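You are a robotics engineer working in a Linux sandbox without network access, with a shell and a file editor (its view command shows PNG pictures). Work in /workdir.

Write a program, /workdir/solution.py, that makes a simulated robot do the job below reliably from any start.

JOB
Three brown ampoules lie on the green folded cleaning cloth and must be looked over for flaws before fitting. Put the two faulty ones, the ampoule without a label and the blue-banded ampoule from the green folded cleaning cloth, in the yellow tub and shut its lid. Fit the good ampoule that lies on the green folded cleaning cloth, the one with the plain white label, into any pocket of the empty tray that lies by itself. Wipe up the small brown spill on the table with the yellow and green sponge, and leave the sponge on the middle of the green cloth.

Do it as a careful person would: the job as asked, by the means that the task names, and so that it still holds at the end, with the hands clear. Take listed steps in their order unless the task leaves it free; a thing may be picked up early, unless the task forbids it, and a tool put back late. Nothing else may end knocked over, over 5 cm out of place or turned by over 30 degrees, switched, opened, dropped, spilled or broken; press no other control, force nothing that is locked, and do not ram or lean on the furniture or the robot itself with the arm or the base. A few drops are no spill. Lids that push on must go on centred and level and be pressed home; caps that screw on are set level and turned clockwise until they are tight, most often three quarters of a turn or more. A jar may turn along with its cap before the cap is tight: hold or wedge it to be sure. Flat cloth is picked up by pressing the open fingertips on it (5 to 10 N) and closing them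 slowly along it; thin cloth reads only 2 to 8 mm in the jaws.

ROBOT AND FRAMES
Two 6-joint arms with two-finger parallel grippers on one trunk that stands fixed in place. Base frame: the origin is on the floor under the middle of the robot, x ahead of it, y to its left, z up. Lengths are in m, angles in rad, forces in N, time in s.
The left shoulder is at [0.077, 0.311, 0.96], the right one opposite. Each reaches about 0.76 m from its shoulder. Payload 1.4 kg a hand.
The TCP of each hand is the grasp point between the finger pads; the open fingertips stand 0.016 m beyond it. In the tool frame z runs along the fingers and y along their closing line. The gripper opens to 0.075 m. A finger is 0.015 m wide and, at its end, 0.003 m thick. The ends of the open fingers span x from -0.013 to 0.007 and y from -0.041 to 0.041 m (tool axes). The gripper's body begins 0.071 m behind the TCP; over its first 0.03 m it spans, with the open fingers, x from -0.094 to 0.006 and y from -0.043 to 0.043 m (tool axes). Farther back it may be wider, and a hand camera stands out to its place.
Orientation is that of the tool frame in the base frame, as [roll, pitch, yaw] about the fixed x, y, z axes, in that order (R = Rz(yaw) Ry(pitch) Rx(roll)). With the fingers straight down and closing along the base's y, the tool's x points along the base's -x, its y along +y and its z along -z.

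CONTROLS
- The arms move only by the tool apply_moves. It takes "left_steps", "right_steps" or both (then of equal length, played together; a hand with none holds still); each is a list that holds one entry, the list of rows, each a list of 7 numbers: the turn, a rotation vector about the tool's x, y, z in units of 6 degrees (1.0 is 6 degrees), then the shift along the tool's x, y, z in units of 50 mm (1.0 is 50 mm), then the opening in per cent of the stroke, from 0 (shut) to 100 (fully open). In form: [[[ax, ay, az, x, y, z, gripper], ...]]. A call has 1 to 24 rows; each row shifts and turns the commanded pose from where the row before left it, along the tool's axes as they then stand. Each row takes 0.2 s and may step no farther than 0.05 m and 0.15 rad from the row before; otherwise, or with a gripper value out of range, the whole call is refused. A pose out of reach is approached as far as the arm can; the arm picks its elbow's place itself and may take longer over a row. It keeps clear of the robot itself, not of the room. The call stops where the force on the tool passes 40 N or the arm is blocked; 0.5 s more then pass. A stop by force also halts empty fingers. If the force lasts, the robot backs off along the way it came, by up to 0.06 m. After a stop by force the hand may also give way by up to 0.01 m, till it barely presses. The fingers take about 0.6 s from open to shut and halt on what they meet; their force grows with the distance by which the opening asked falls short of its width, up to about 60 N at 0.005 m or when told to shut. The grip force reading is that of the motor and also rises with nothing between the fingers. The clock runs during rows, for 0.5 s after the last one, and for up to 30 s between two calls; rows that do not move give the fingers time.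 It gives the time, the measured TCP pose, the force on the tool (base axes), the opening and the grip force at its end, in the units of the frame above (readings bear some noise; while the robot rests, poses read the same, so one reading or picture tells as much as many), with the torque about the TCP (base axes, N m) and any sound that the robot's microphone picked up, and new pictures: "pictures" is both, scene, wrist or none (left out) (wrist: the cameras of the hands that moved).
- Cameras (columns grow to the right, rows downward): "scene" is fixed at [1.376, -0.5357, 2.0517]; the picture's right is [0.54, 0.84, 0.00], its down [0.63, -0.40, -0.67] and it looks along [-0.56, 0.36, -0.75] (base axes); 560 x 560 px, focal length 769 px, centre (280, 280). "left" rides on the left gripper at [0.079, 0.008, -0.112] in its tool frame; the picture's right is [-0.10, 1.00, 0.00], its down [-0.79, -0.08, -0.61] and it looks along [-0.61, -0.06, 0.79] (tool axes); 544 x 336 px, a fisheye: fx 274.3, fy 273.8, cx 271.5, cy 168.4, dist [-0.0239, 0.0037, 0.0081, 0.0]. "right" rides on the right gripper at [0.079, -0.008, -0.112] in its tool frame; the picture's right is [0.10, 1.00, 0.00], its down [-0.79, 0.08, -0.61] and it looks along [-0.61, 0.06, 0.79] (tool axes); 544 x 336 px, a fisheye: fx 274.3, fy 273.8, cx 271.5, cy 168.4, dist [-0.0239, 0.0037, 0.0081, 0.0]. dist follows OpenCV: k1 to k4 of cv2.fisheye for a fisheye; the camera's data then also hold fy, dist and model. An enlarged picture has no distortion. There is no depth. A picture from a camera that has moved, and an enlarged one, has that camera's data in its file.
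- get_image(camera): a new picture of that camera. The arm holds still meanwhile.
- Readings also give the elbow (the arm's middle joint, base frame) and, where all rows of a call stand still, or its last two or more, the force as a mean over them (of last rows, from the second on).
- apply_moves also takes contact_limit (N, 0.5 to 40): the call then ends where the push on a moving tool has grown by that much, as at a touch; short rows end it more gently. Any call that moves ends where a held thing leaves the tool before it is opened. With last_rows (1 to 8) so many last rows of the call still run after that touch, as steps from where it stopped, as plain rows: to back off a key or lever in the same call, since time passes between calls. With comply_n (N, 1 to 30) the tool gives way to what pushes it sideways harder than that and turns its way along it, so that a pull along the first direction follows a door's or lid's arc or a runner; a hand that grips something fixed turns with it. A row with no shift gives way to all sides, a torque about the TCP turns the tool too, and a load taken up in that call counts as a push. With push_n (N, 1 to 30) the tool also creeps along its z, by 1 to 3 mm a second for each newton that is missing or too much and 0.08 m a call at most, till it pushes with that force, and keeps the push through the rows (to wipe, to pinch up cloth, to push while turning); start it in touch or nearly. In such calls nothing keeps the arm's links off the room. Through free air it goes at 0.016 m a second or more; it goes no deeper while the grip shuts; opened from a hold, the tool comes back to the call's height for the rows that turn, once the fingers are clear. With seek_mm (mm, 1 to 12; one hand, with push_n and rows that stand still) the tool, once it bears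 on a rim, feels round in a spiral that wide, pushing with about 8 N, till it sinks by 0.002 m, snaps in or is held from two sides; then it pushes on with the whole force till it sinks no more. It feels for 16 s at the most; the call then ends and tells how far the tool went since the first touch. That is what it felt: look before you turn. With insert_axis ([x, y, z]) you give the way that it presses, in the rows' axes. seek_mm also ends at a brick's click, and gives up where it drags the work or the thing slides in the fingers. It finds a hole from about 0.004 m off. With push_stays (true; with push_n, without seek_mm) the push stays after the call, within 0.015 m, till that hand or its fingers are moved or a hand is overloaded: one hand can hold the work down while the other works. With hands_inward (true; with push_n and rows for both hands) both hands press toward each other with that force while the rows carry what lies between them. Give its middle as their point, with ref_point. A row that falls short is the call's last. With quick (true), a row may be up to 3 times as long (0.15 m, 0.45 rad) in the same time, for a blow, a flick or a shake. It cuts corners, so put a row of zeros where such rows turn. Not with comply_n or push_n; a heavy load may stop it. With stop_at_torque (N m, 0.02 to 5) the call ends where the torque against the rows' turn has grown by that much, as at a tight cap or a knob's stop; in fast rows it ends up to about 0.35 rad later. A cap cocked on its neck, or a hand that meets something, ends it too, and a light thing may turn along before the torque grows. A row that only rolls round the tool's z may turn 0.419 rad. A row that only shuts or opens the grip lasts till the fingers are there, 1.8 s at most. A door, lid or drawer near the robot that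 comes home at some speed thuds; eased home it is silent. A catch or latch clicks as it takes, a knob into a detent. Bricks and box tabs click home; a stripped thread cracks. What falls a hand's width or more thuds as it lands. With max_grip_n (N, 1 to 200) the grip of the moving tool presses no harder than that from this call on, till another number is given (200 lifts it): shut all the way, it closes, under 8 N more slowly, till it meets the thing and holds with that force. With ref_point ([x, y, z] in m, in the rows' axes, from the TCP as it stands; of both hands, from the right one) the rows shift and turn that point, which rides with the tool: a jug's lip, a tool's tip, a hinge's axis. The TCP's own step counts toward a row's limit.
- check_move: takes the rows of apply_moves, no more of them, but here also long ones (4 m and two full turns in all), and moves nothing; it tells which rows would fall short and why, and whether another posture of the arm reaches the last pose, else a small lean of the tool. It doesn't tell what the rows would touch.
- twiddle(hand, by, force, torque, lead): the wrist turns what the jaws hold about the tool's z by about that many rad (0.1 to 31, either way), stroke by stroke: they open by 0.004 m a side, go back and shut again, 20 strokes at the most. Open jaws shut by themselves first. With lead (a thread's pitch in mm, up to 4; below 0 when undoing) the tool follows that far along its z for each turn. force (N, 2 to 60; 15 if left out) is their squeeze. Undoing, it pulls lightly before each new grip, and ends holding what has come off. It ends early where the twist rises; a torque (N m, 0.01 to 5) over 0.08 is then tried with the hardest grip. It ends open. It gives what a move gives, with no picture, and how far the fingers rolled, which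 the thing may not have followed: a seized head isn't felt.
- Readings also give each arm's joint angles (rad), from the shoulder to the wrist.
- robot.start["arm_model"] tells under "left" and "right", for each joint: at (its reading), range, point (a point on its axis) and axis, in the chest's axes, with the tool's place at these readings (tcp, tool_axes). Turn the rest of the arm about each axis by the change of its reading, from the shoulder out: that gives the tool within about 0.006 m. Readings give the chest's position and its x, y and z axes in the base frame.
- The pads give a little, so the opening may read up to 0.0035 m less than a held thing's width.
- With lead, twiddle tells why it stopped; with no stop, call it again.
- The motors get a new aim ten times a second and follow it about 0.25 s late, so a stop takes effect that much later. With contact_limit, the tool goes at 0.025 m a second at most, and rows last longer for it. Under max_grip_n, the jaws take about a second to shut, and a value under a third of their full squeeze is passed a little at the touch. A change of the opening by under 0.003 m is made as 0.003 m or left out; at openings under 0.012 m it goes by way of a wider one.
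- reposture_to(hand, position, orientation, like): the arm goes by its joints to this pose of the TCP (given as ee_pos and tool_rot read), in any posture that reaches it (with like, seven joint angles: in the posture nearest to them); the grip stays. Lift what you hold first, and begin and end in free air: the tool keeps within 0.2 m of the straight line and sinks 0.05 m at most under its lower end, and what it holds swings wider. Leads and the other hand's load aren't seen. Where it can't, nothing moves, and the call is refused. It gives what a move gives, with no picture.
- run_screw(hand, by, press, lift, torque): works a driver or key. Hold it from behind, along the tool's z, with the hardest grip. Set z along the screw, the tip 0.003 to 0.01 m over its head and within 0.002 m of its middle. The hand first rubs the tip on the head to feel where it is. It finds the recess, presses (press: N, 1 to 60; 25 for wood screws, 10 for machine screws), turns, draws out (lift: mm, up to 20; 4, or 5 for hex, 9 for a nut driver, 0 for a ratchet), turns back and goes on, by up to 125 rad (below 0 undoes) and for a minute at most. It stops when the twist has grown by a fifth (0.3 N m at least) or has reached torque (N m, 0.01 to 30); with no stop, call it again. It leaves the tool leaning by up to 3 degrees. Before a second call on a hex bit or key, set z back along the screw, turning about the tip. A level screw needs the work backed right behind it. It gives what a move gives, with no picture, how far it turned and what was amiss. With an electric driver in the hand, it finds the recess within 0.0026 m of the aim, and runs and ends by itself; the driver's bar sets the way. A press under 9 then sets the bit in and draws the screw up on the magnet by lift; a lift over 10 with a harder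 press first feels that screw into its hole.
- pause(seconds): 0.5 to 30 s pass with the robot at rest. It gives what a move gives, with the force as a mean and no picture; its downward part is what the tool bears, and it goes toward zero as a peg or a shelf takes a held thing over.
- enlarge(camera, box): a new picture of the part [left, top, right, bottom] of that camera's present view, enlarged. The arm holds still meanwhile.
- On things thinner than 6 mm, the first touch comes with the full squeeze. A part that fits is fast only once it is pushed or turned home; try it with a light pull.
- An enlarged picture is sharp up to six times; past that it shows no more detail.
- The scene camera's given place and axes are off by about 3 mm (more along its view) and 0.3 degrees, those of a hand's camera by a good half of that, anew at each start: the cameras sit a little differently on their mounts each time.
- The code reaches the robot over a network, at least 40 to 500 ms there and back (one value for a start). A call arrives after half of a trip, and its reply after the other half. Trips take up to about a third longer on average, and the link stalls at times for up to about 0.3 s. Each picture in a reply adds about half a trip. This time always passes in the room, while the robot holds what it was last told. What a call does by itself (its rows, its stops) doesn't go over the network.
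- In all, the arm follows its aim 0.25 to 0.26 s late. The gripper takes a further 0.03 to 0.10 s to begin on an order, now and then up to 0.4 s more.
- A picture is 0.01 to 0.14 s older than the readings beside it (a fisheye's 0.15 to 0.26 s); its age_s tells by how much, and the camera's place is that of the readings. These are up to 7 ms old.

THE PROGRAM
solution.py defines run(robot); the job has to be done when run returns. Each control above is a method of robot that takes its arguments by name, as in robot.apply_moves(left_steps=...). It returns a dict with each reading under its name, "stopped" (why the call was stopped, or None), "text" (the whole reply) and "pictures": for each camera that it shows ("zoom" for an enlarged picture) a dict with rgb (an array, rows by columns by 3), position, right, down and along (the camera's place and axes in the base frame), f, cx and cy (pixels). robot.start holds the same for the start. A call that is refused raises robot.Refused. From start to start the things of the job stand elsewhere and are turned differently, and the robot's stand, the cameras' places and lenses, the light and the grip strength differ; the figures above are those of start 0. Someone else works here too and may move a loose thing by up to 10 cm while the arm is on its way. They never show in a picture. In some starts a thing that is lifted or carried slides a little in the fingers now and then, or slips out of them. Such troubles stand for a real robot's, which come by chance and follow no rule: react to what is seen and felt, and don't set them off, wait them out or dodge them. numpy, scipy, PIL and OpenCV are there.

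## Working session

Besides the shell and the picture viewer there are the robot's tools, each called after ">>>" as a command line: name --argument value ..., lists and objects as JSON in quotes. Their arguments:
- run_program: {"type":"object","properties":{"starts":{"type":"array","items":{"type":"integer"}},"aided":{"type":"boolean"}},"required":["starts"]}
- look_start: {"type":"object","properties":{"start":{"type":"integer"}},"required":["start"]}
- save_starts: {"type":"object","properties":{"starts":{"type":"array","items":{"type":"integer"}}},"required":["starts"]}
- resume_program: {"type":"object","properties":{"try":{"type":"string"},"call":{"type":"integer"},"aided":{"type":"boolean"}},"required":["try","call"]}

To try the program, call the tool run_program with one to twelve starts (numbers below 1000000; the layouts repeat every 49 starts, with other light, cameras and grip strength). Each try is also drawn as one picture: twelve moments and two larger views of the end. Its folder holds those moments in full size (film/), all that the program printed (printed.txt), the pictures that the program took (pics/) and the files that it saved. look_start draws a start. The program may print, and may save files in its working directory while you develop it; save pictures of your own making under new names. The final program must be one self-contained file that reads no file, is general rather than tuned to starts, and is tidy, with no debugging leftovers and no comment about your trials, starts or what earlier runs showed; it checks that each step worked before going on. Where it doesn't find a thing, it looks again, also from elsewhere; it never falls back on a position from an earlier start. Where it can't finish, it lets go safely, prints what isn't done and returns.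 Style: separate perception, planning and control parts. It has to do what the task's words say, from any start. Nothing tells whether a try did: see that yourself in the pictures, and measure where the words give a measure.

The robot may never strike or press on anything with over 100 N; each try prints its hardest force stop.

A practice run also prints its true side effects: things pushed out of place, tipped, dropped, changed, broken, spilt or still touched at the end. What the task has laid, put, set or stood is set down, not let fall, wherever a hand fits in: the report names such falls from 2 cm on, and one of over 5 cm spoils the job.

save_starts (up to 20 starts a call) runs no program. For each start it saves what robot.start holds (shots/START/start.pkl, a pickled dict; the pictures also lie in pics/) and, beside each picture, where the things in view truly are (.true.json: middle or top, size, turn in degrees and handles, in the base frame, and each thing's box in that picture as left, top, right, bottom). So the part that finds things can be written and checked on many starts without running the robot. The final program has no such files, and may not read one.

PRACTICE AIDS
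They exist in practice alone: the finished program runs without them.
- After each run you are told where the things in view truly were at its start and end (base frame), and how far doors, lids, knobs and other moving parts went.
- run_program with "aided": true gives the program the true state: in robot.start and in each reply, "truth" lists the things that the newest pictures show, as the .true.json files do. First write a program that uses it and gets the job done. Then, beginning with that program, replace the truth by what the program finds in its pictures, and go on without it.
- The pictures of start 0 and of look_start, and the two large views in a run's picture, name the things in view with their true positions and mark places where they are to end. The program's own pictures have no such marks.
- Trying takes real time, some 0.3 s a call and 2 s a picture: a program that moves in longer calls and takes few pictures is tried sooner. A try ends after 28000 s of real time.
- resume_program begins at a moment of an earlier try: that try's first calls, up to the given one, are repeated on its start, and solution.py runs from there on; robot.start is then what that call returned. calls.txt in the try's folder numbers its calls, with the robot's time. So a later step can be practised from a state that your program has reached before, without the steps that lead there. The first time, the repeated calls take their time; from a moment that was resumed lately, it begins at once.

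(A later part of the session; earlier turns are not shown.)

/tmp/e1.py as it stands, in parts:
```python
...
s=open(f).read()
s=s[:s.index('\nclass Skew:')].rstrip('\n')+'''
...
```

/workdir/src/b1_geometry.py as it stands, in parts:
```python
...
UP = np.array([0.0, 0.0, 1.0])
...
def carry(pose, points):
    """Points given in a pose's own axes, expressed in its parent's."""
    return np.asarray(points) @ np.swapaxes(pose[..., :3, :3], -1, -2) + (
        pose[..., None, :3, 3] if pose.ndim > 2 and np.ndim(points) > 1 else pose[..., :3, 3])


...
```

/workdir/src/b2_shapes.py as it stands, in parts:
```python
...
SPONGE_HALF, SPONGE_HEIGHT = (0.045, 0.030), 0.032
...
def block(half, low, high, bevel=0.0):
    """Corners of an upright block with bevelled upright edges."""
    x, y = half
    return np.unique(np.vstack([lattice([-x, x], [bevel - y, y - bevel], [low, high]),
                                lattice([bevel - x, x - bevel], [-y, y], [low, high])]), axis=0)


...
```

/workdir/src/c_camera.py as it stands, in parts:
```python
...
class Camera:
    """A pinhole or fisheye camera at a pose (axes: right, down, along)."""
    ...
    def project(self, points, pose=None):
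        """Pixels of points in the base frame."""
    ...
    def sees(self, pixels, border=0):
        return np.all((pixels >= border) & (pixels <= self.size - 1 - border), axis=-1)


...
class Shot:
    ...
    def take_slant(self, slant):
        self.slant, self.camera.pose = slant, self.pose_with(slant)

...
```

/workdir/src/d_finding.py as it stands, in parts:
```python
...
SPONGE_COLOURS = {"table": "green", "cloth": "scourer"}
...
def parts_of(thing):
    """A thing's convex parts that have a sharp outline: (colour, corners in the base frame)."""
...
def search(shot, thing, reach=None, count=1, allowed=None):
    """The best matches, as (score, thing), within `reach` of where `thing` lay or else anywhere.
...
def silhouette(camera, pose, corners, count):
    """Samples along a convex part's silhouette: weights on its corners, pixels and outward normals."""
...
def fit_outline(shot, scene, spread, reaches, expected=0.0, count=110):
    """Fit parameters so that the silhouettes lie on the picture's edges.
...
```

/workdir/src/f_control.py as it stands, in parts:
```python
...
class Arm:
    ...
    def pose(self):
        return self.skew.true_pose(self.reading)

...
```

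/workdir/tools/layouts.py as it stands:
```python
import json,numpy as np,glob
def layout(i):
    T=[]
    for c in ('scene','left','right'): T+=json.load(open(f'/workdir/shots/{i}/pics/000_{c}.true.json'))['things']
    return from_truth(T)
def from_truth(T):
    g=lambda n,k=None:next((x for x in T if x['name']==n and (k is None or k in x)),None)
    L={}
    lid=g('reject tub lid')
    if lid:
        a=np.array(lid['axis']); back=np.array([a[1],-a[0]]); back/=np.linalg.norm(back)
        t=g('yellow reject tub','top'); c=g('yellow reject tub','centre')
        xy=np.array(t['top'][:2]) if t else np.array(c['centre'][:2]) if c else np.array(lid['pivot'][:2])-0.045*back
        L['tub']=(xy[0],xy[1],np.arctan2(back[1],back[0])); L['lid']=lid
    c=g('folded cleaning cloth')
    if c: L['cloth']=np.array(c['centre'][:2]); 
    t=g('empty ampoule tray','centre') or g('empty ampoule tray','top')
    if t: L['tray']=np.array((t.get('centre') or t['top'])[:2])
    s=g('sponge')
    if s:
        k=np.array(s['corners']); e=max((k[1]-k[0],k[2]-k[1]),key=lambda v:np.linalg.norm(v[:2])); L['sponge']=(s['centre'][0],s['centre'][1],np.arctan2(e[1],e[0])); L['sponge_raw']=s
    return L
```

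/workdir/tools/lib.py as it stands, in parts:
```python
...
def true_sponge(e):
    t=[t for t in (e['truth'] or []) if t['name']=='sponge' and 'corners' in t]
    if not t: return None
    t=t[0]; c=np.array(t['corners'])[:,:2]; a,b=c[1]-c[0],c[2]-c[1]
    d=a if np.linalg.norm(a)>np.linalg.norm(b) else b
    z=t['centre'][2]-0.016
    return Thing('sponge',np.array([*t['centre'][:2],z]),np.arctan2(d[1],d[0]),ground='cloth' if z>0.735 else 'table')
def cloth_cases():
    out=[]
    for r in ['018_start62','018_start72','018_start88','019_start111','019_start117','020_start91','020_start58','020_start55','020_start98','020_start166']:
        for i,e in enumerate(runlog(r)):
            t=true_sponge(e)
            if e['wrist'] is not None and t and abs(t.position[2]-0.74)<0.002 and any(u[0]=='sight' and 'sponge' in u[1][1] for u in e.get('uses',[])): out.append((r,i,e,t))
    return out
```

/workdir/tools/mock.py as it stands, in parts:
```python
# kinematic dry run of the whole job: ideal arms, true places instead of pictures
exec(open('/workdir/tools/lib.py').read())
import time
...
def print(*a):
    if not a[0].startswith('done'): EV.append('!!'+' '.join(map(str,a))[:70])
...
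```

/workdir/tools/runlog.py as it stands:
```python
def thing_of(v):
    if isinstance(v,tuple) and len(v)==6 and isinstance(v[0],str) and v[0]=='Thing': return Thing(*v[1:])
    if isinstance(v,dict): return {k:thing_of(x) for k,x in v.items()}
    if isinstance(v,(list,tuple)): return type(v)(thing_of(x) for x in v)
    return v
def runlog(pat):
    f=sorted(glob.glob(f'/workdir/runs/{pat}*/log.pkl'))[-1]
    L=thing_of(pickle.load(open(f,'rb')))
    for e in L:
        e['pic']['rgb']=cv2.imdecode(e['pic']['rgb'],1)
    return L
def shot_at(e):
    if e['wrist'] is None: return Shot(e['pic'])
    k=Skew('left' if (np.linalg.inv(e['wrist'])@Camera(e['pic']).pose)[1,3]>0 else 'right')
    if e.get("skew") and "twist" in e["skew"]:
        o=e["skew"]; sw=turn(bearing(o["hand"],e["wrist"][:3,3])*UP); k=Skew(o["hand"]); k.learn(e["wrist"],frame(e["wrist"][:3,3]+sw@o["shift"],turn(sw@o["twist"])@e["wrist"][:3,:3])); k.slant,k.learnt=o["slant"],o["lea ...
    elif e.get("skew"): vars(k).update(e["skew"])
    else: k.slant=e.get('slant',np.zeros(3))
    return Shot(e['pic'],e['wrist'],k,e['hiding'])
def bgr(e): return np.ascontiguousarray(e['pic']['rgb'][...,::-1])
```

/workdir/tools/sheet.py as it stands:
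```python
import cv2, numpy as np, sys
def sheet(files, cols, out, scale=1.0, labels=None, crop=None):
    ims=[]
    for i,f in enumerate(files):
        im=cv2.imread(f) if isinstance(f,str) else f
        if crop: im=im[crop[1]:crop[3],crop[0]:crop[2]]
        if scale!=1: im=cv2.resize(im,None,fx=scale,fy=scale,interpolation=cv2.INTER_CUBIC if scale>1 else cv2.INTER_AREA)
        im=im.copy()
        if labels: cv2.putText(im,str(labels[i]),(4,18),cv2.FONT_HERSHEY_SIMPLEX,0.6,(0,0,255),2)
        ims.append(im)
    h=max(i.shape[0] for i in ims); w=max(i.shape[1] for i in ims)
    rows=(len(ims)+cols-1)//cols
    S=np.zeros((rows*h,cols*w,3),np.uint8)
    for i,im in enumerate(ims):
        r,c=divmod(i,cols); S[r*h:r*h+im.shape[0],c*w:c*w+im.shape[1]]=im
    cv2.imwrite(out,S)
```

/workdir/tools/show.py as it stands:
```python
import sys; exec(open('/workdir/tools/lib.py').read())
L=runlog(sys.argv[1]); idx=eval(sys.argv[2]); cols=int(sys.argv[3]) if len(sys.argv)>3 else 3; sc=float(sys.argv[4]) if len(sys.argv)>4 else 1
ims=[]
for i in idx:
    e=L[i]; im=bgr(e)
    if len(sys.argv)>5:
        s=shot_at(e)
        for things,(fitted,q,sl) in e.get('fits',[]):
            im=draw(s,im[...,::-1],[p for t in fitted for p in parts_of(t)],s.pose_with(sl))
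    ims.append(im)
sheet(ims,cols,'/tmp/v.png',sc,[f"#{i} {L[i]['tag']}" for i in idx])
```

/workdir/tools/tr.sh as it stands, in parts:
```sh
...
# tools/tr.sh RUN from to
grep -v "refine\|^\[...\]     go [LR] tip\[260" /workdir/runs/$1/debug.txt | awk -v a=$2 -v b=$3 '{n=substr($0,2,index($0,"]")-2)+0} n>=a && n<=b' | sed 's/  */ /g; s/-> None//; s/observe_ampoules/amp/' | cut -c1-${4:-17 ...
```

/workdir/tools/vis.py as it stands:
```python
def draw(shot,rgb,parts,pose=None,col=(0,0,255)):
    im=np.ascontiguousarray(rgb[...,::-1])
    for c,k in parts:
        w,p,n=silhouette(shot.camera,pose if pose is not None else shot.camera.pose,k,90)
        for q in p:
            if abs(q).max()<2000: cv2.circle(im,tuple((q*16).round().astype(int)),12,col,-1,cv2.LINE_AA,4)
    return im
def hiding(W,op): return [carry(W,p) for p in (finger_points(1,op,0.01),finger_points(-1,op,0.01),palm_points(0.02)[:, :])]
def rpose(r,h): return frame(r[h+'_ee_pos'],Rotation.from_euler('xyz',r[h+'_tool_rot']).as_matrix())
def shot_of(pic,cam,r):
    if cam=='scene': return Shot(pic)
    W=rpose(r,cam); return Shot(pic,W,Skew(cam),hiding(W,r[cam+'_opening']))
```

```bash
cd /workdir; cat tools/lib.py; cat > /tmp/held.py <<'E'
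exec(open('/workdir/tools/lib.py').read())
import re,glob
ims=[]
for d in sorted(glob.glob('runs/029*')):
    txt=open(d+'/debug.txt').read()
    m=re.findall(r'spill_left #(\d+)',txt)
    if not m: continue
    log=runlog(d[5:]); e=log[int(m[-1])]
    pic=dict(e['pic']); pic['rgb']=cv2.imdecode(pic['rgb'],1)
    cam=Camera(pic); im=np.ascontiguousarray(pic['rgb'][...,::-1])
    pts=cam.project(e['hiding'][-1])
    for p in pts: cv2.circle(im,tuple(int(v) for v in p),2,(0,0,255),-1)
    cv2.putText(im,d[14:],(5,20),0,0.7,(255,0,0),2)
    ims.append(cv2.resize(im,(400,400)))
while len(ims)%4: ims.append(ims[0]*0)
cv2.imwrite('/tmp/v.png',np.vstack([np.hstack(ims[i:i+4]) for i in range(0,len(ims),4)]))
E
python3 /tmp/held.py
```

```text
import glob,pickle,json,sys
sys.path.insert(0,'/workdir/tools')
for f in sorted(glob.glob('/workdir/src/*.py')): exec(compile(open(f).read(),f,'exec'))
from sheet import sheet
from layouts import layout,from_truth
np.set_printoptions(precision=4,suppress=True,linewidth=170)
def start(i): return pickle.load(open(f'/workdir/shots/{i}/start.pkl','rb'))
exec(open('/workdir/tools/vis.py').read())
exec(open('/workdir/tools/runlog.py').read())
def tru(e,key):
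    return [((np.array(t['centre'])*1000).round().astype(int).tolist(), t.get('yaw')) for t in (e['truth'] or []) if key in t['name'] and 'centre' in t and t['centre'][1]<0.5]
def true_sponge(e):
    t=[t for t in (e['truth'] or []) if t['name']=='sponge' and 'corners' in t]
    if not t: return None
    t=t[0]; c=np.array(t['corners'])[:,:2]; a,b=c[1]-c[0],c[2]-c[1]
    d=a if np.linalg.norm(a)>np.linalg.norm(b) else b
    z=t['centre'][2]-0.016
    return Thing('sponge',np.array([*t['centre'][:2],z]),np.arctan2(d[1],d[0]),ground='cloth' if z>0.735 else 'table')
def cloth_cases():
    out=[]
    for r in ['018_start62','018_start72','018_start88','019_start111','019_start117','020_start91','020_start58','020_start55','020_start98','020_start166']:
        for i,e in enumerate(runlog(r)):
            t=true_sponge(e)
            if e['wrist'] is not None and t and abs(t.position[2]-0.74)<0.002 and any(u[0]=='sight' and 'sponge' in u[1][1] for u in e.get('uses',[])): out.append((r,i,e,t))
    return outTraceback (most recent call last):
  File "/tmp/held.py", line 9, in <module>
    pic=dict(e['pic']); pic['rgb']=cv2.imdecode(pic['rgb'],1)
                                   ~~~~~~~~~~~~^^^^^^^^^^^^^^
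cv2.error: OpenCV(4.12.0) /io/opencv/modules/imgcodecs/src/loadsave.cpp:1268: error: (-215:Assertion failed) buf.checkVector(1, CV_8U) > 0 in function 'imdecode_'
```

View /tmp/v.png

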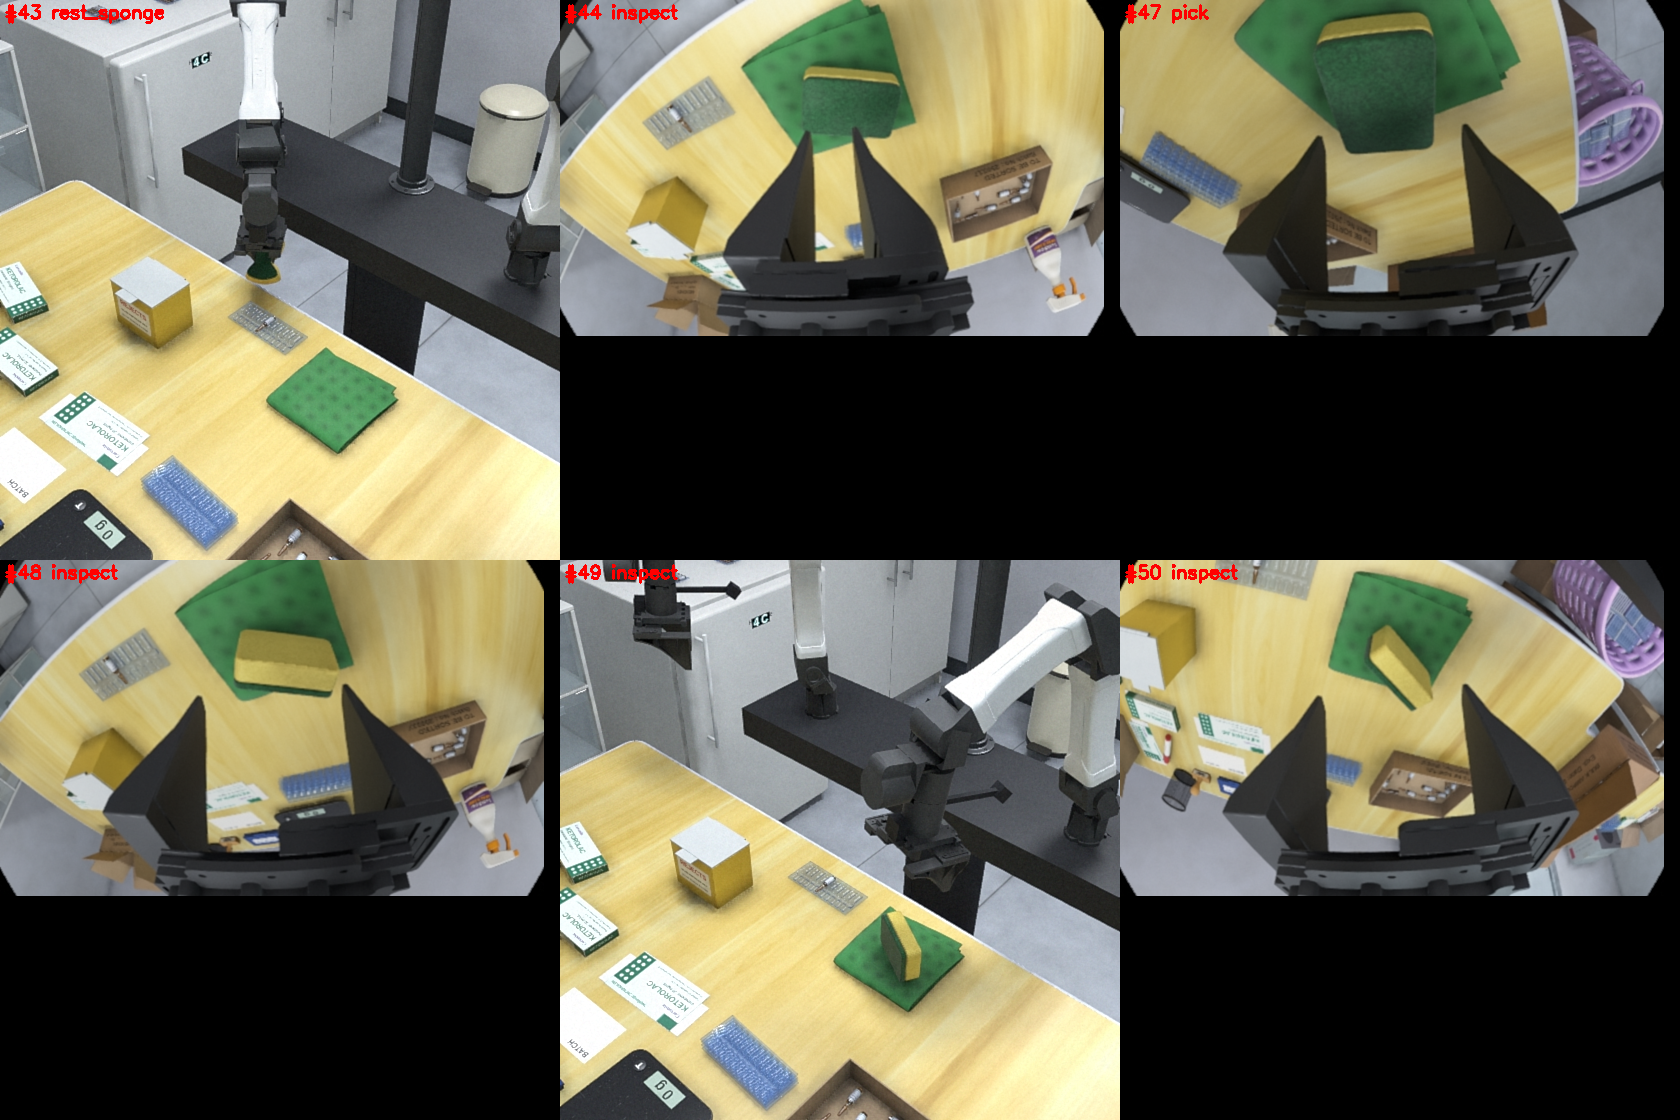

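```bash
cd /workdir; cat tools/runlog.py tools/vis.py; sed -i "s/pic=dict(e\['pic'\]); pic\['rgb'\]=cv2.imdecode(pic\['rgb'\],1)/pic=e['pic']/" /tmp/held.py; python3 /tmp/held.py
```

```text
def thing_of(v):
    if isinstance(v,tuple) and len(v)==6 and isinstance(v[0],str) and v[0]=='Thing': return Thing(*v[1:])
    if isinstance(v,dict): return {k:thing_of(x) for k,x in v.items()}
    if isinstance(v,(list,tuple)): return type(v)(thing_of(x) for x in v)
    return v
def runlog(pat):
    f=sorted(glob.glob(f'/workdir/runs/{pat}*/log.pkl'))[-1]
    L=thing_of(pickle.load(open(f,'rb')))
    for e in L:
        e['pic']['rgb']=cv2.imdecode(e['pic']['rgb'],1)
    return L
def shot_at(e):
    if e['wrist'] is None: return Shot(e['pic'])
    k=Skew('left' if (np.linalg.inv(e['wrist'])@Camera(e['pic']).pose)[1,3]>0 else 'right')
    if e.get("skew") and "twist" in e["skew"]:
        o=e["skew"]; sw=turn(bearing(o["hand"],e["wrist"][:3,3])*UP); k=Skew(o["hand"]); k.learn(e["wrist"],frame(e["wrist"][:3,3]+sw@o["shift"],turn(sw@o["twist"])@e["wrist"][:3,:3])); k.slant,k.learnt=o["slant"],o["learnt"]
    elif e.get("skew"): vars(k).update(e["skew"])
    else: k.slant=e.get('slant',np.zeros(3))
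    return Shot(e['pic'],e['wrist'],k,e['hiding'])
def bgr(e): return np.ascontiguousarray(e['pic']['rgb'][...,::-1])
def draw(shot,rgb,parts,pose=None,col=(0,0,255)):
    im=np.ascontiguousarray(rgb[...,::-1])
    for c,k in parts:
        w,p,n=silhouette(shot.camera,pose if pose is not None else shot.camera.pose,k,90)
        for q in p:
            if abs(q).max()<2000: cv2.circle(im,tuple((q*16).round().astype(int)),12,col,-1,cv2.LINE_AA,4)
    return im
def hiding(W,op): return [carry(W,p) for p in (finger_points(1,op,0.01),finger_points(-1,op,0.01),palm_points(0.02)[:, :])]
def rpose(r,h): return frame(r[h+'_ee_pos'],Rotation.from_euler('xyz',r[h+'_tool_rot']).as_matrix())
def shot_of(pic,cam,r):
    if cam=='scene': return Shot(pic)
    W=rpose(r,cam); return Shot(pic,W,Skew(cam),hiding(W,r[cam+'_opening']))
```

View /tmp/v.png

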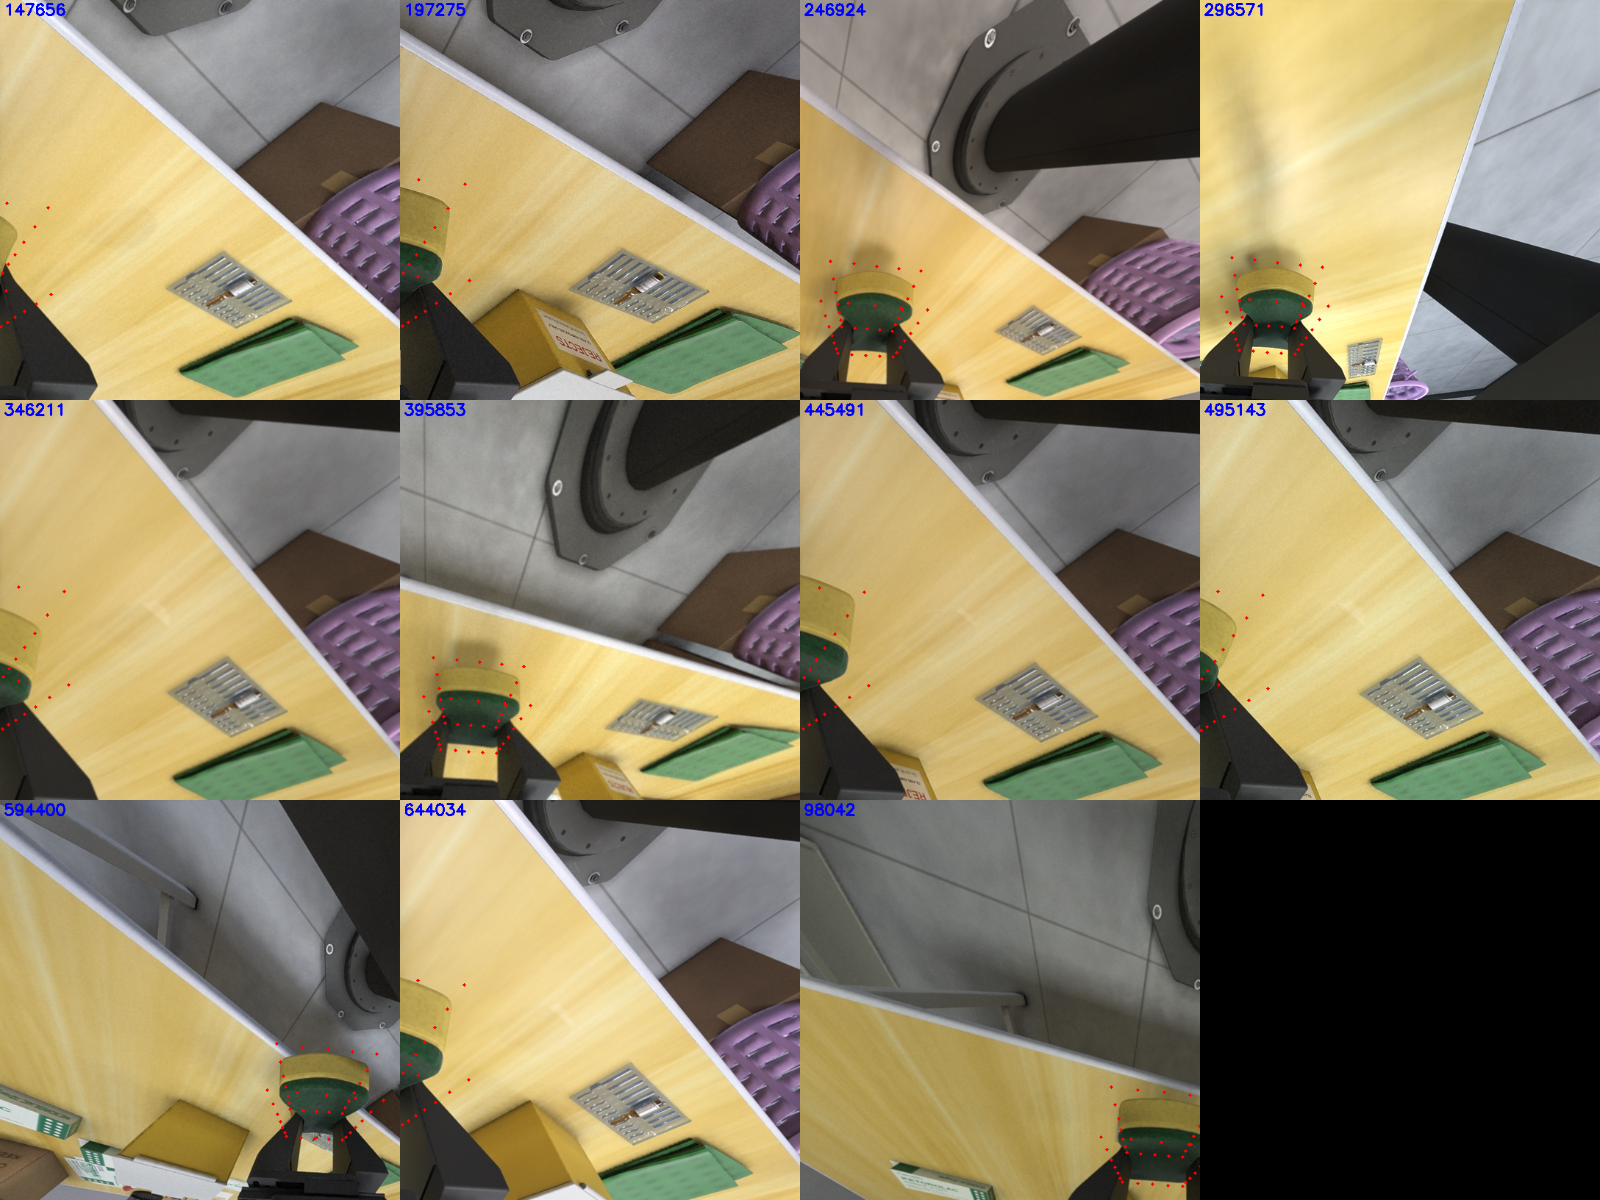

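```bash
cd /workdir; ls runs/029_start594400 runs/029_start594400/film; cat > /tmp/off.py <<'E'
import re,glob,numpy as np
for d in sorted(glob.glob('runs/02[789]*')):
    L=open(d+'/debug.txt').read().split('\n')
    i=next((k for k,l in enumerate(L) if '> rest_sponge' in l),None)
    if i is None: continue
    cl=None; out=[]
    for l in L[:i]:
        m=re.search(r'cloth\[(.*?), (.*?),',l)
        if m and 'sight' in l: cl=(int(m[1]),int(m[2]))
    out.append(f'known {cl}')
    for k,l in enumerate(L[i:]):
        m=re.search(r'cloth\[(.*?), (.*?),.*sponge\[(.*?), (.*?), 740\] y(\S+?)}',l)
        if m:
            v=list(map(int,m.groups())); q=re.search(r'\[(0\.\d+|1\.0)\]\] \[',L[i+k-1])
            out.append(f'cloth {v[:2]} off {v[2]-v[0]},{v[3]-v[1]} y{v[4]} q{q and q[1]}')
        m=re.search(r'lower (\w) .* 0.033 -> \w+ tip\[(.*?), (.*?),',l)
        if m: out.append(f'laid {m[1]} {m[2]},{m[3]}')
    print(d[5:],' | '.join(out)[:200])
E
python3 /tmp/off.py; cat > /tmp/f47.py <<'E'
exec(open('/workdir/tools/lib.py').read())
log=runlog('029_start594400'); ims=[]
for i in (44,47):
    e=log[i]; s=shot_at(e); things,(fit,sh,sl)=e['fits'][-1]; s.take_slant(sl)
    t=fit[-1]
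    im=draw(s,e['pic']['rgb'],[('x',carry(t.pose,block(SPONGE_HALF,0,SPONGE_HEIGHT,0.005)))]+parts_of(t))
    ims+=[im[:220,130:430],cv2.cvtColor((255*s.colours['scourer']).astype(np.uint8),cv2.COLOR_GRAY2BGR)[:220,130:430]]
cv2.imwrite('/tmp/v.png',cv2.resize(np.vstack([np.hstack(ims[:2]),np.hstack(ims[2:])]),None,fx=2,fy=2,interpolation=cv2.INTER_CUBIC))
E
python3 /tmp/f47.py
```

```text
runs/029_start594400:
calls.txt
debug.txt
film
film.png
log.pkl
pics
printed.txt
solution.py

runs/029_start594400/film:
00_0s.png
01_22s.png
02_54s.png
03_90s.png
04_130s.png
05_196s.png
06_246s.png
07_334s.png
08_419s.png
09_459s.png
10_514s.png
11_568s.png
027_start157 known (450, 128) | laid R 452,131 | cloth [450, 128] off 8,-8 y45 qNone
027_start181 known (389, 125) | laid R 391,127 | cloth [387, 128] off 5,4 y60 qNone
027_start188 known (444, 175) | laid R 481,32 | laid R 389,-210 | laid R 482,32 | laid R 392,-209 | laid R 481,32 | laid R 390,-210 | laid R 481,31 | laid R 387,-210 | laid R 480,31 | laid R 390,-210 | laid R 481,
027_start205 known (385, 166) | laid R 386,167 | cloth [388, 162] off 7,10 y59 qNone
027_start218 known (440, 122) | laid R 443,124 | cloth [443, 121] off 8,7 y44 qNone
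027_start234 known (432, 113) | laid R 434,115
028_start157 known (436, 119) | laid R 436,121 | cloth [438, 127] off 0,4 y45 q0.65
028_start181 known (389, 125) | laid R 389,126 | cloth [387, 125] off 3,3 y60 q0.58
028_start188 known (436, 172) | laid R 437,173 | cloth [437, 174] off -3,10 y44 q0.6
028_start202 known (429, 169) | laid R 430,172 | cloth [431, 177] off 5,-9 y46 q0.72
028_start205 known (382, 161) | laid R 383,163 | cloth [386, 161] off 3,-9 y63 q0.59 | cloth [390, 157] off 1,-8 y63 q0.55 | laid L 389,156 | cloth [383, 163] off 6,-3 y-16 q0.56
028_start218 known (440, 122) | laid R 440,123 | cloth [441, 124] off -3,1 y45 q0.55
029_start147656 known (477, 217) | laid R 470,212 | cloth [482, 220] off 6,-5 y44 q0.6
029_start197275 known (436, 171) | laid R 437,174 | cloth [441, 176] off 5,-5 y46 q0.55
029_start246924 known (390, 158) | laid R 390,161 | cloth [395, 160] off 3,6 y61 q0.54
029_start296571 known (393, 160) | laid R 395,161 | cloth [395, 165] off 3,0 y61 q0.53
029_start346211 known (385, 220) | laid R 387,221 | cloth [388, 225] off 4,2 y62 q0.52
029_start395853 known (479, 122) | laid R 480,124 | cloth [481, 121] off 6,4 y-134 q0.48
029_start445491 known (384, 222) | laid R 387,226 | cloth [389, 224] off 0,2 y62 q0.55
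029_start495143 known (382, 211) | laid R 383,213 | cloth [384, 216] off 0,5 y61 q0.43
029_start544777 known (492, 162)
029_start594400 known (394, 182) | laid R 400,193 | cloth [394, 184] off 12,16 y61 q0.55 | cloth [391, 186] off 14,16 y61 q0.54 | cloth [391, 186] off 14,16 y61 q0.53 | cloth [386, 182] off 11,9 y60 q0.68
029_start644034 known (390, 212) | laid R 391,215 | cloth [393, 217] off -6,-1 y60 q0.5
029_start98042 known (487, 122) | laid R 489,123 | cloth [486, 127] off -4,2 y44 q0.44
```

View /tmp/v.png

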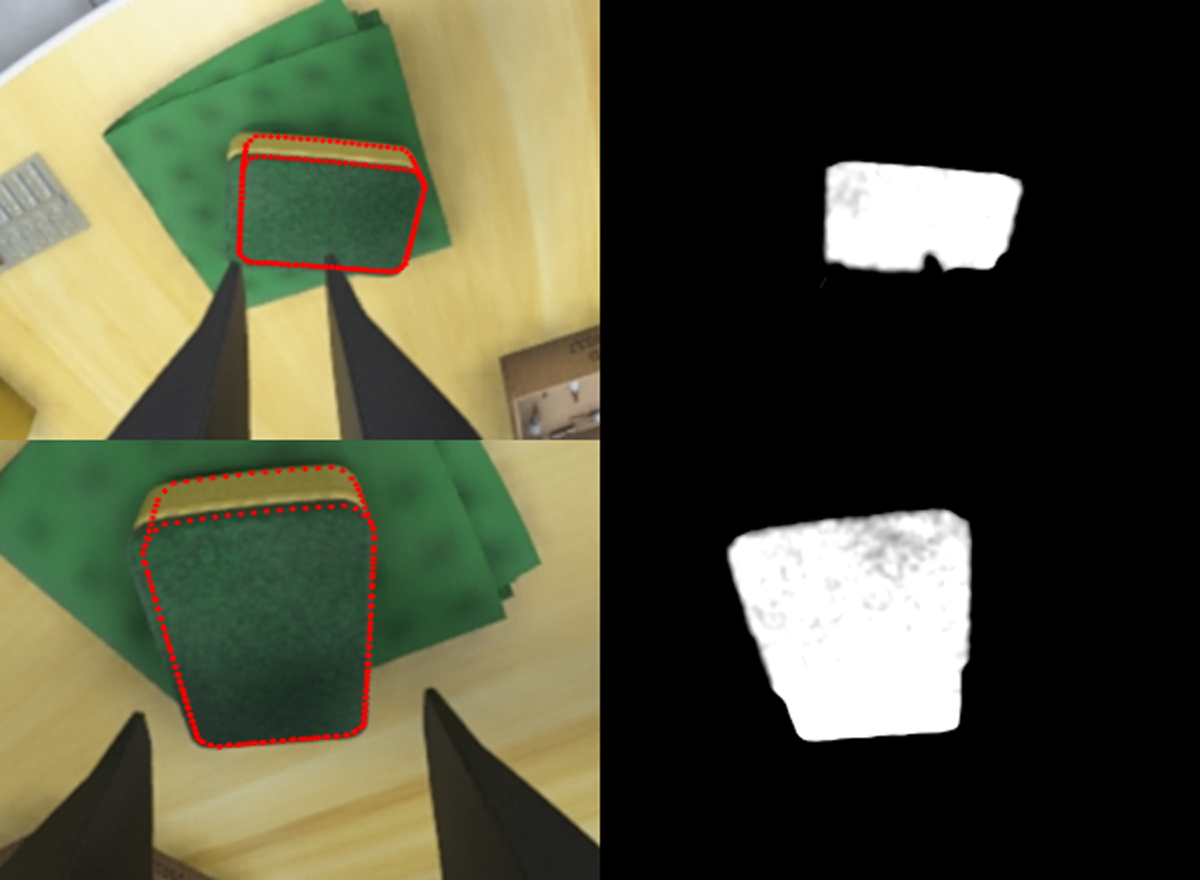

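```bash
cd /workdir; cat > /tmp/scale.py <<'E'
exec(open('/workdir/tools/lib.py').read())
for d in sorted(glob.glob('runs/029*'))+sorted(glob.glob('runs/028*')):
    log=runlog(d[5:]); out=[]
    for i,e in enumerate(log):
        if e['wrist'] is None: continue
        for things,(fit,sh,sl) in e.get('fits',[]):
            for t,q in zip(fit,sh):
                if t.kind=='sponge' and q[0]>0.4:
                    s=shot_at(e); s.take_slant(sl)
                    dist=np.linalg.norm(s.camera.pose[:3,3]-t.position-0.03*UP)
                    if dist>0.32: continue
                    def scene(v):
                        tt=replace(t,position=t.position+[v[0],v[1],0],yaw=t.yaw+v[2])
                        return s.camera.pose,[(SPONGE_COLOURS[t.ground],carry(tt.pose,block(np.array(SPONGE_HALF)*(1+v[3:5]),0.026,0.032,0.005)))]
                    v,c=fit_outline(s,scene,[.02,.02,.2,.2,.2],(0.008,0.004,0.002,0.0012))
                    out.append(f"#{i}{t.ground[0]} d{dist*100:.0f} s{v[3]*100:.0f},{v[4]*100:.0f} q{q[0]:.2f}>{c[0]:.2f}")
    print(d[5:].replace('start',''),' | '.join(out)[:210])
E
python3 /tmp/scale.py
```

```text
029_147656 #20t d32 s0,1 q1.00>1.00 | #46t d29 s-2,1 q0.88>0.99 | #47t d31 s1,-1 q1.00>1.00 | #48t d20 s-4,0 q0.82>0.99 | #51c d28 s5,7 q0.60>0.93
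029_197275 #42t d27 s0,1 q0.97>0.97 | #43t d28 s-0,1 q0.98>0.99 | #44t d18 s2,0 q0.97>1.00 | #47c d28 s6,7 q0.55>0.90
029_246924 #50t d27 s-0,3 q0.75>1.00 | #52t d17 s-0,1 q1.00>1.00 | #55c d28 s8,8 q0.54>0.94
029_296571 #62t d27 s1,3 q0.70>0.99 | #64t d17 s-0,0 q1.00>1.00 | #68c d28 s7,7 q0.53>0.97
029_346211 #36t d27 s-1,1 q0.98>0.97 | #38t d18 s-0,0 q1.00>1.00 | #41c d28 s9,6 q0.52>0.86
029_395853 #1t d31 s0,0 q0.97>0.98 | #6t d31 s0,0 q0.97>0.98 | #48t d28 s1,0 q1.00>1.00 | #50t d17 s-1,0 q0.98>0.96 | #53c d28 s6,8 q0.48>0.89
029_445491 #34t d27 s0,3 q0.72>1.00 | #35t d27 s-0,2 q1.00>1.00 | #36t d18 s-0,0 q1.00>1.00 | #39c d28 s7,7 q0.55>0.93
029_495143 #36t d27 s0,3 q0.66>0.98 | #38t d17 s-0,0 q1.00>0.99 | #41c d28 s7,7 q0.43>0.93
029_544777 #38t d26 s0,0 q0.95>0.96 | #39t d31 s2,-6 q0.51>0.68
029_594400 #38t d28 s1,1 q0.96>0.98 | #39t d29 s-0,1 q0.97>0.98 | #40t d17 s1,0 q1.00>1.00 | #44c d28 s10,4 q0.55>0.84 | #45c d28 s10,9 q0.54>0.93 | #46c d28 s10,9 q0.53>0.94 | #47c d17 s0,7 q0.68>0.78
029_644034 #36t d27 s1,4 q0.67>0.99 | #37t d30 s-0,1 q0.98>0.98 | #38t d17 s-0,0 q1.00>1.00 | #41c d28 s8,8 q0.50>0.93
029_98042 #46t d27 s0,3 q0.71>0.99 | #48t d17 s0,0 q1.00>1.00 | #51c d27 s7,6 q0.44>0.92
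028_157 #38t d27 s0,-0 q1.00>1.00 | #40t d18 s-1,0 q0.98>1.00 | #43c d27 s2,3 q0.65>0.85
028_181 #34t d27 s0,4 q0.67>1.00 | #36t d18 s-0,1 q0.99>1.00 | #39c d28 s7,6 q0.58>0.92
028_188 #43t d27 s2,0 q0.81>0.99 | #45t d18 s1,0 q0.85>0.85 | #48c d27 s3,5 q0.60>0.97
028_202 #18t d31 s0,2 q1.00>1.00 | #42t d28 s1,1 q0.99>0.99 | #43t d31 s1,0 q1.00>1.00 | #44t d18 s-4,0 q0.77>1.00 | #47c d28 s2,4 q0.72>0.92
028_205 #39t d28 s2,2 q0.86>0.99 | #41t d17 s0,2 q0.85>1.00 | #44c d28 s6,6 q0.59>0.82 | #45c d18 s0,7 q0.55>0.89 | #47c d28 s1,10 q0.56>0.93
028_218 #34t d28 s0,3 q0.66>0.99 | #36t d17 s-0,0 q1.00>1.00 | #39c d27 s8,7 q0.55>0.88
```

```bash
cd /workdir; cat > /tmp/scale2.py <<'E'
exec(open('/workdir/tools/lib.py').read())
for r,i,e,t in cloth_cases()[:14]:
    T=[t for t in e['truth'] if t['name']=='sponge'][0]
    s=shot_at(e); dist=np.linalg.norm(s.camera.pose[:3,3]-t.position-0.03*UP)
    def scene(v):
        tt=replace(t,position=t.position+[v[0],v[1],0],yaw=t.yaw+v[2])
        return s.camera.pose,[(SPONGE_COLOURS[t.ground],carry(tt.pose,block(np.array(SPONGE_HALF)*(1+v[3:5]),0.026,0.032,0.005)))]
    v,c=fit_outline(s,scene,[.02,.02,.2,.2,.2],(0.012,0.008,0.004,0.002,0.0012))
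    print(r,i,round(dist,2),v.round(3),c.round(2),{k:T[k] for k in T if k not in('name','box','corners')})
print(T)
E
python3 /tmp/scale2.py; python3 tools/show.py 029_start445491 "[34,39]" 2 1.6
```

```text
019_start111 37 0.23 [-0.002  0.001  0.005  0.058  0.024] [0.87] {'centre': [0.387, 0.168, 0.756], 'top_z': 0.772}
019_start117 62 0.23 [ 0.001 -0.004 -0.026 -0.007  0.048] [0.88] {'centre': [0.509, 0.236, 0.756], 'top_z': 0.772}
019_start117 63 0.22 [ 0.006 -0.001 -0.027  0.032  0.04 ] [0.79] {'centre': [0.509, 0.236, 0.756], 'top_z': 0.772}
019_start117 64 0.18 [ 0.007  0.003 -0.019  0.058  0.138] [0.72] {'centre': [0.509, 0.236, 0.756], 'top_z': 0.772}
019_start117 66 0.23 [ 0.008 -0.003 -0.022  0.053  0.132] [0.85] {'centre': [0.502, 0.207, 0.756], 'top_z': 0.772}
020_start91 40 0.22 [ 0.    -0.006 -0.066 -0.008  0.031] [0.81] {'centre': [0.509, 0.133, 0.756], 'top_z': 0.772}
020_start91 41 0.22 [ 0.005 -0.005 -0.064  0.033  0.029] [0.81] {'centre': [0.509, 0.133, 0.756], 'top_z': 0.772}
020_start91 42 0.18 [ 0.002 -0.    -0.045  0.057  0.117] [0.86] {'centre': [0.509, 0.133, 0.756], 'top_z': 0.772}
020_start91 44 0.23 [ 0.007 -0.009 -0.066  0.049  0.09 ] [0.74] {'centre': [0.515, 0.097, 0.756], 'top_z': 0.772}
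020_start91 45 0.22 [ 0.007 -0.008 -0.051  0.053  0.119] [0.87] {'centre': [0.515, 0.097, 0.756], 'top_z': 0.772}
020_start91 46 0.18 [ 0.014 -0.009 -0.081  0.098  0.12 ] [0.87] {'centre': [0.515, 0.097, 0.756], 'top_z': 0.772}
020_start91 48 0.23 [ 0.008 -0.006 -0.071  0.043  0.122] [0.87] {'centre': [0.507, 0.138, 0.756], 'top_z': 0.772}
020_start91 49 0.22 [ 0.008 -0.004 -0.071  0.056  0.132] [0.89] {'centre': [0.507, 0.138, 0.756], 'top_z': 0.772}
020_start91 50 0.17 [ 0.015 -0.004 -0.063  0.105  0.165] [0.86] {'centre': [0.507, 0.138, 0.756], 'top_z': 0.772}
{'name': 'sponge', 'centre': [0.507, 0.138, 0.756], 'corners': [[0.556, 0.162, 0.769], [0.467, 0.173, 0.769], [0.459, 0.114, 0.769], [0.548, 0.102, 0.743]], 'top_z': 0.772}
```

View /tmp/v.png

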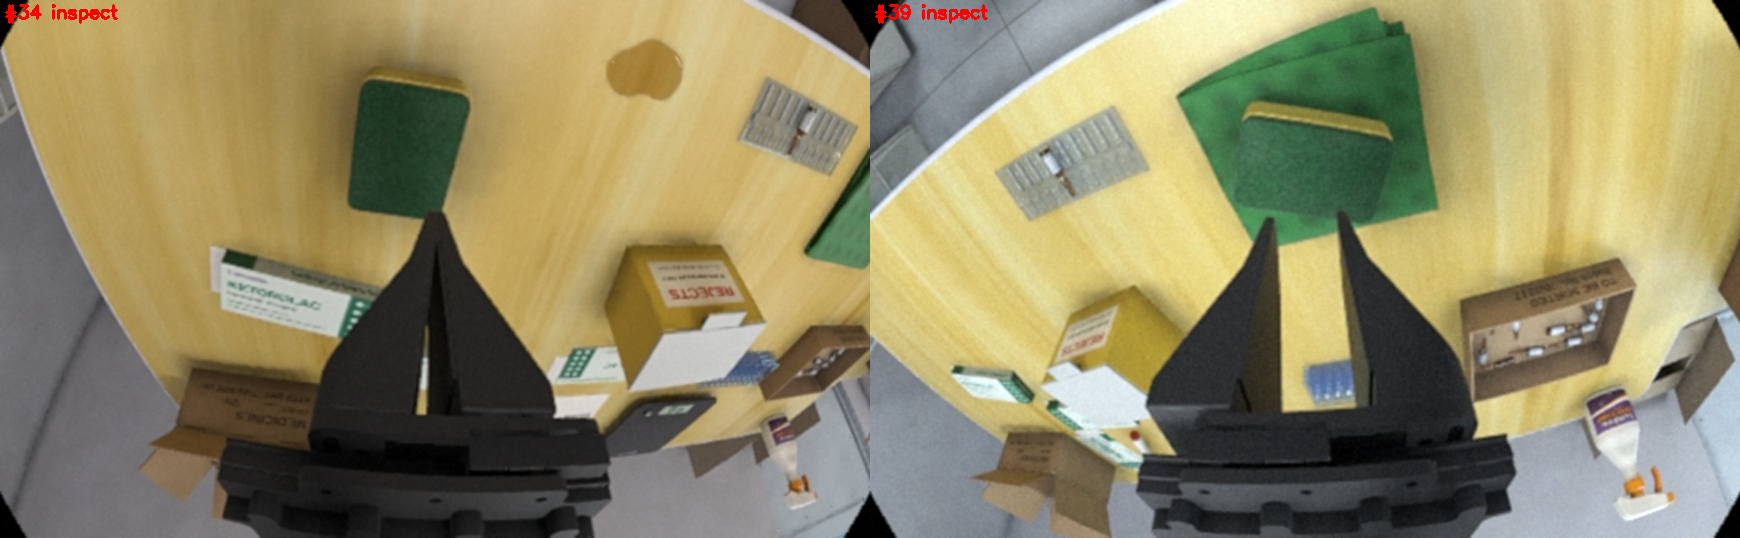

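```bash
cd /workdir; cat > /tmp/ov.py <<'E'
exec(open('/workdir/tools/lib.py').read())
ims=[]
for r in ['020_start91','019_start117']:
    log=runlog(r)
    for i,e in enumerate(log):
        t=true_sponge(e)
        if t and abs(t.position[2]-0.74)<0.002:
            s=shot_at(e)
            if e.get('fits'): s.take_slant(e['fits'][-1][1][2]) if e['wrist'] is not None else None
            c=s.camera.project(t.position+0.016*UP); h=int(0.09*s.camera.focal[0]/np.linalg.norm(s.camera.pose[:3,3]-t.position))
            if not s.camera.sees(c,10): continue
            k=150/h
            M=np.array([[k,0,150-k*c[0]],[0,k,150-k*c[1]]]); im=cv2.warpAffine(bgr(e),M,(300,300),flags=cv2.INTER_CUBIC)
            for lo in (0,0.026):
                w,p,n=silhouette(s.camera,s.camera.pose,carry(t.pose,block(SPONGE_HALF,lo,0.032,0.005)),50)
                for q in p: cv2.circle(im,tuple((k*(q-c)+150).round().astype(int)),1,(0,0,255),-1)
            cv2.putText(im,f"{r[9:]} #{i} {'scene' if e['wrist'] is None else ''}",(3,15),0,0.5,(255,0,0),2); ims.append(im)
ims=ims[:15]
while len(ims)%5: ims.append(ims[0]*0)
cv2.imwrite('/tmp/v.png',np.vstack([np.hstack(ims[i:i+5]) for i in range(0,len(ims),5)]))
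E
python3 /tmp/ov.py
```

```text
(no output)
```

View /tmp/v.png

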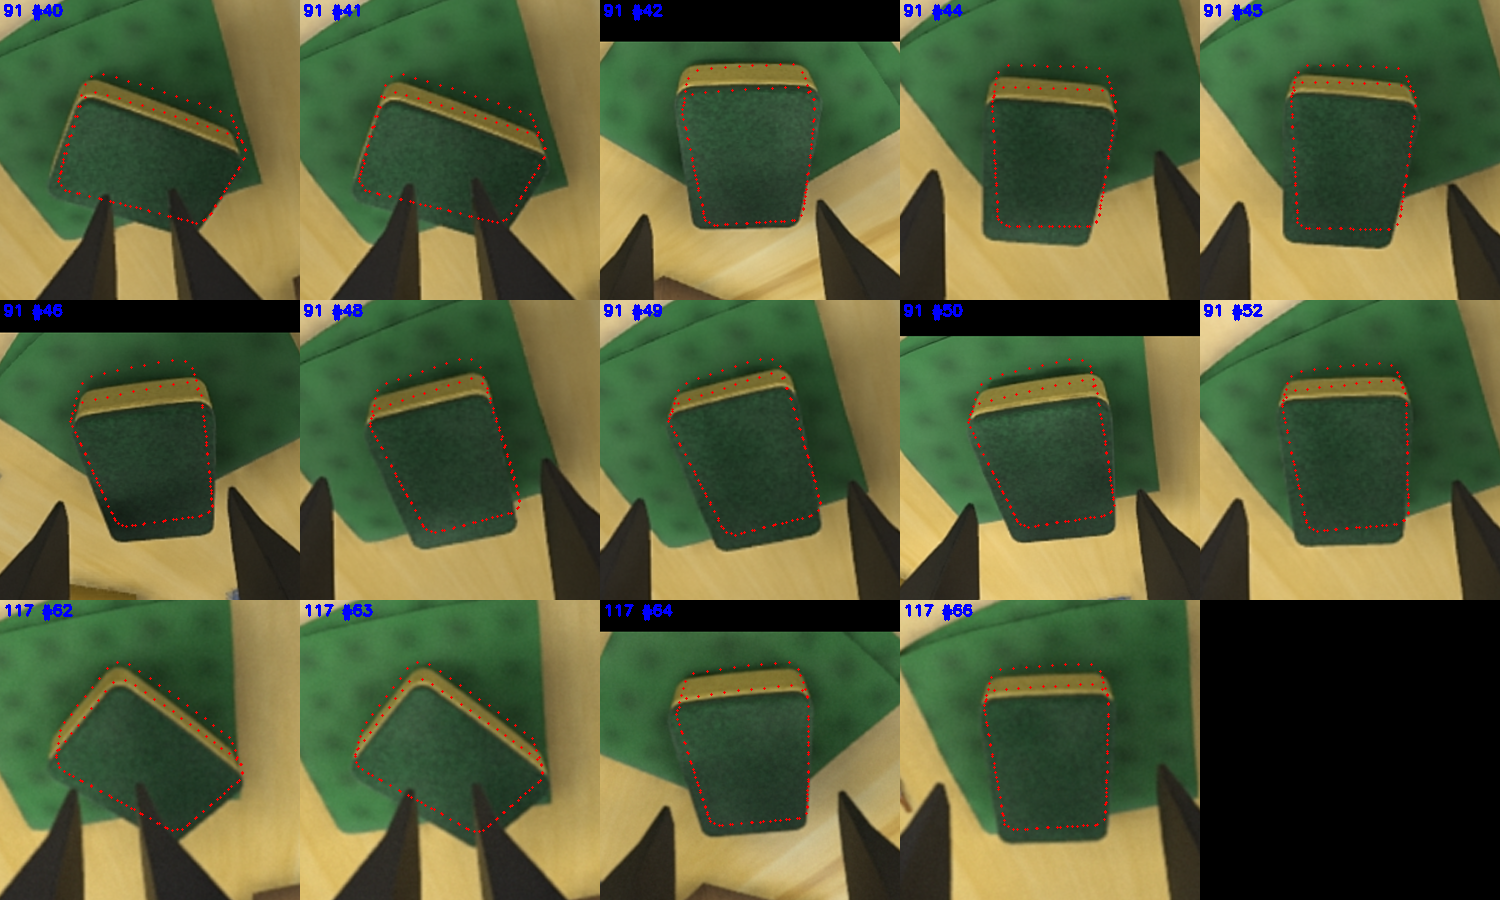

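View /workdir/start0/pics/000_scene.png

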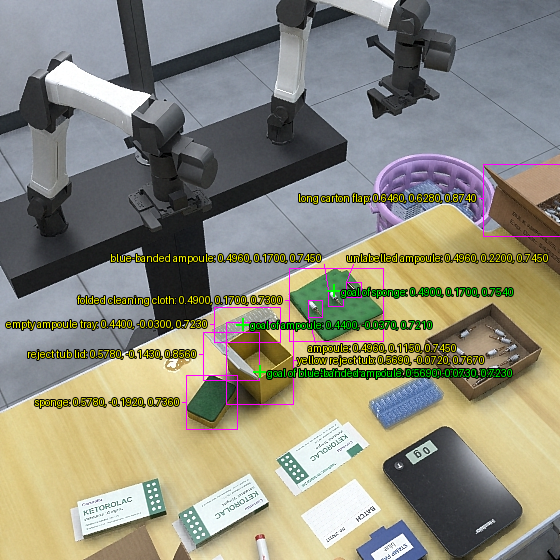

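```bash
cd /workdir; ls start0 start0/pics; cat start0/pics/000_scene.json | head -c 1500; echo; tail -5 runs/029_start445491/calls.txt; grep -n "> " runs/029_start445491/debug.txt | tail -12
```

```text
start0:
pics

start0/pics:
000_left.json
000_left.png
000_right.json
000_right.png
000_scene.json
000_scene.png
{"position": [1.376, -0.5357, 2.0517], "right": [0.5368, 0.8437, 0.0], "down": [0.6293, -0.4004, -0.6661], "along": [-0.562, 0.3576, -0.7459], "f": 769.3, "cx": 280.0, "cy": 280.0, "age_s": 0.044}
201 331.6 s apply_moves
202 334.5 s apply_moves
203 335.7 s pause
204 335.9 s get_image
205 339.3 s apply_moves
219:[191]     sight #38 -> {cloth[400, 226, 720] y0} 
223:[191]     sight #38 -> {tub[531, -38, 720] y8 lid-0} 
225:[191]     sight #38 -> {tray[342, 26, 720] y-0} 
226:[191] > lay R Plan(0.0)
227:[193]     go R tip[384, 222, 782] t36 -> None [1.9, 1.3, 0.6]
228:[196]     lower R tip[384, 222, 757] t36 0.033 -> True tip[387, 226, 756] t37 F[2.1, 3.0, 3.6]
229:[198]     grip R 0.075 -> None 0.0745 tip[386, 224, 753] t37
230:[199] > inspect L sponge
231:[201]     go R tip[260, -469, 988] t5 -> None [-3.1, 4.2, 2.1]
232:[202]     go L tip[340, 236, 892] t7 -> None [-2.1, -0.6, -3.5]
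234:[204]     sight #39 -> {cloth[389, 224, 720] y0, tray[338, 27, 720] y-1, sponge[389, 226, 740] y62} 
236:[205]     go L tip[247, 468, 991] t4 -> None [-0.7, 1.4, 2.3]
```

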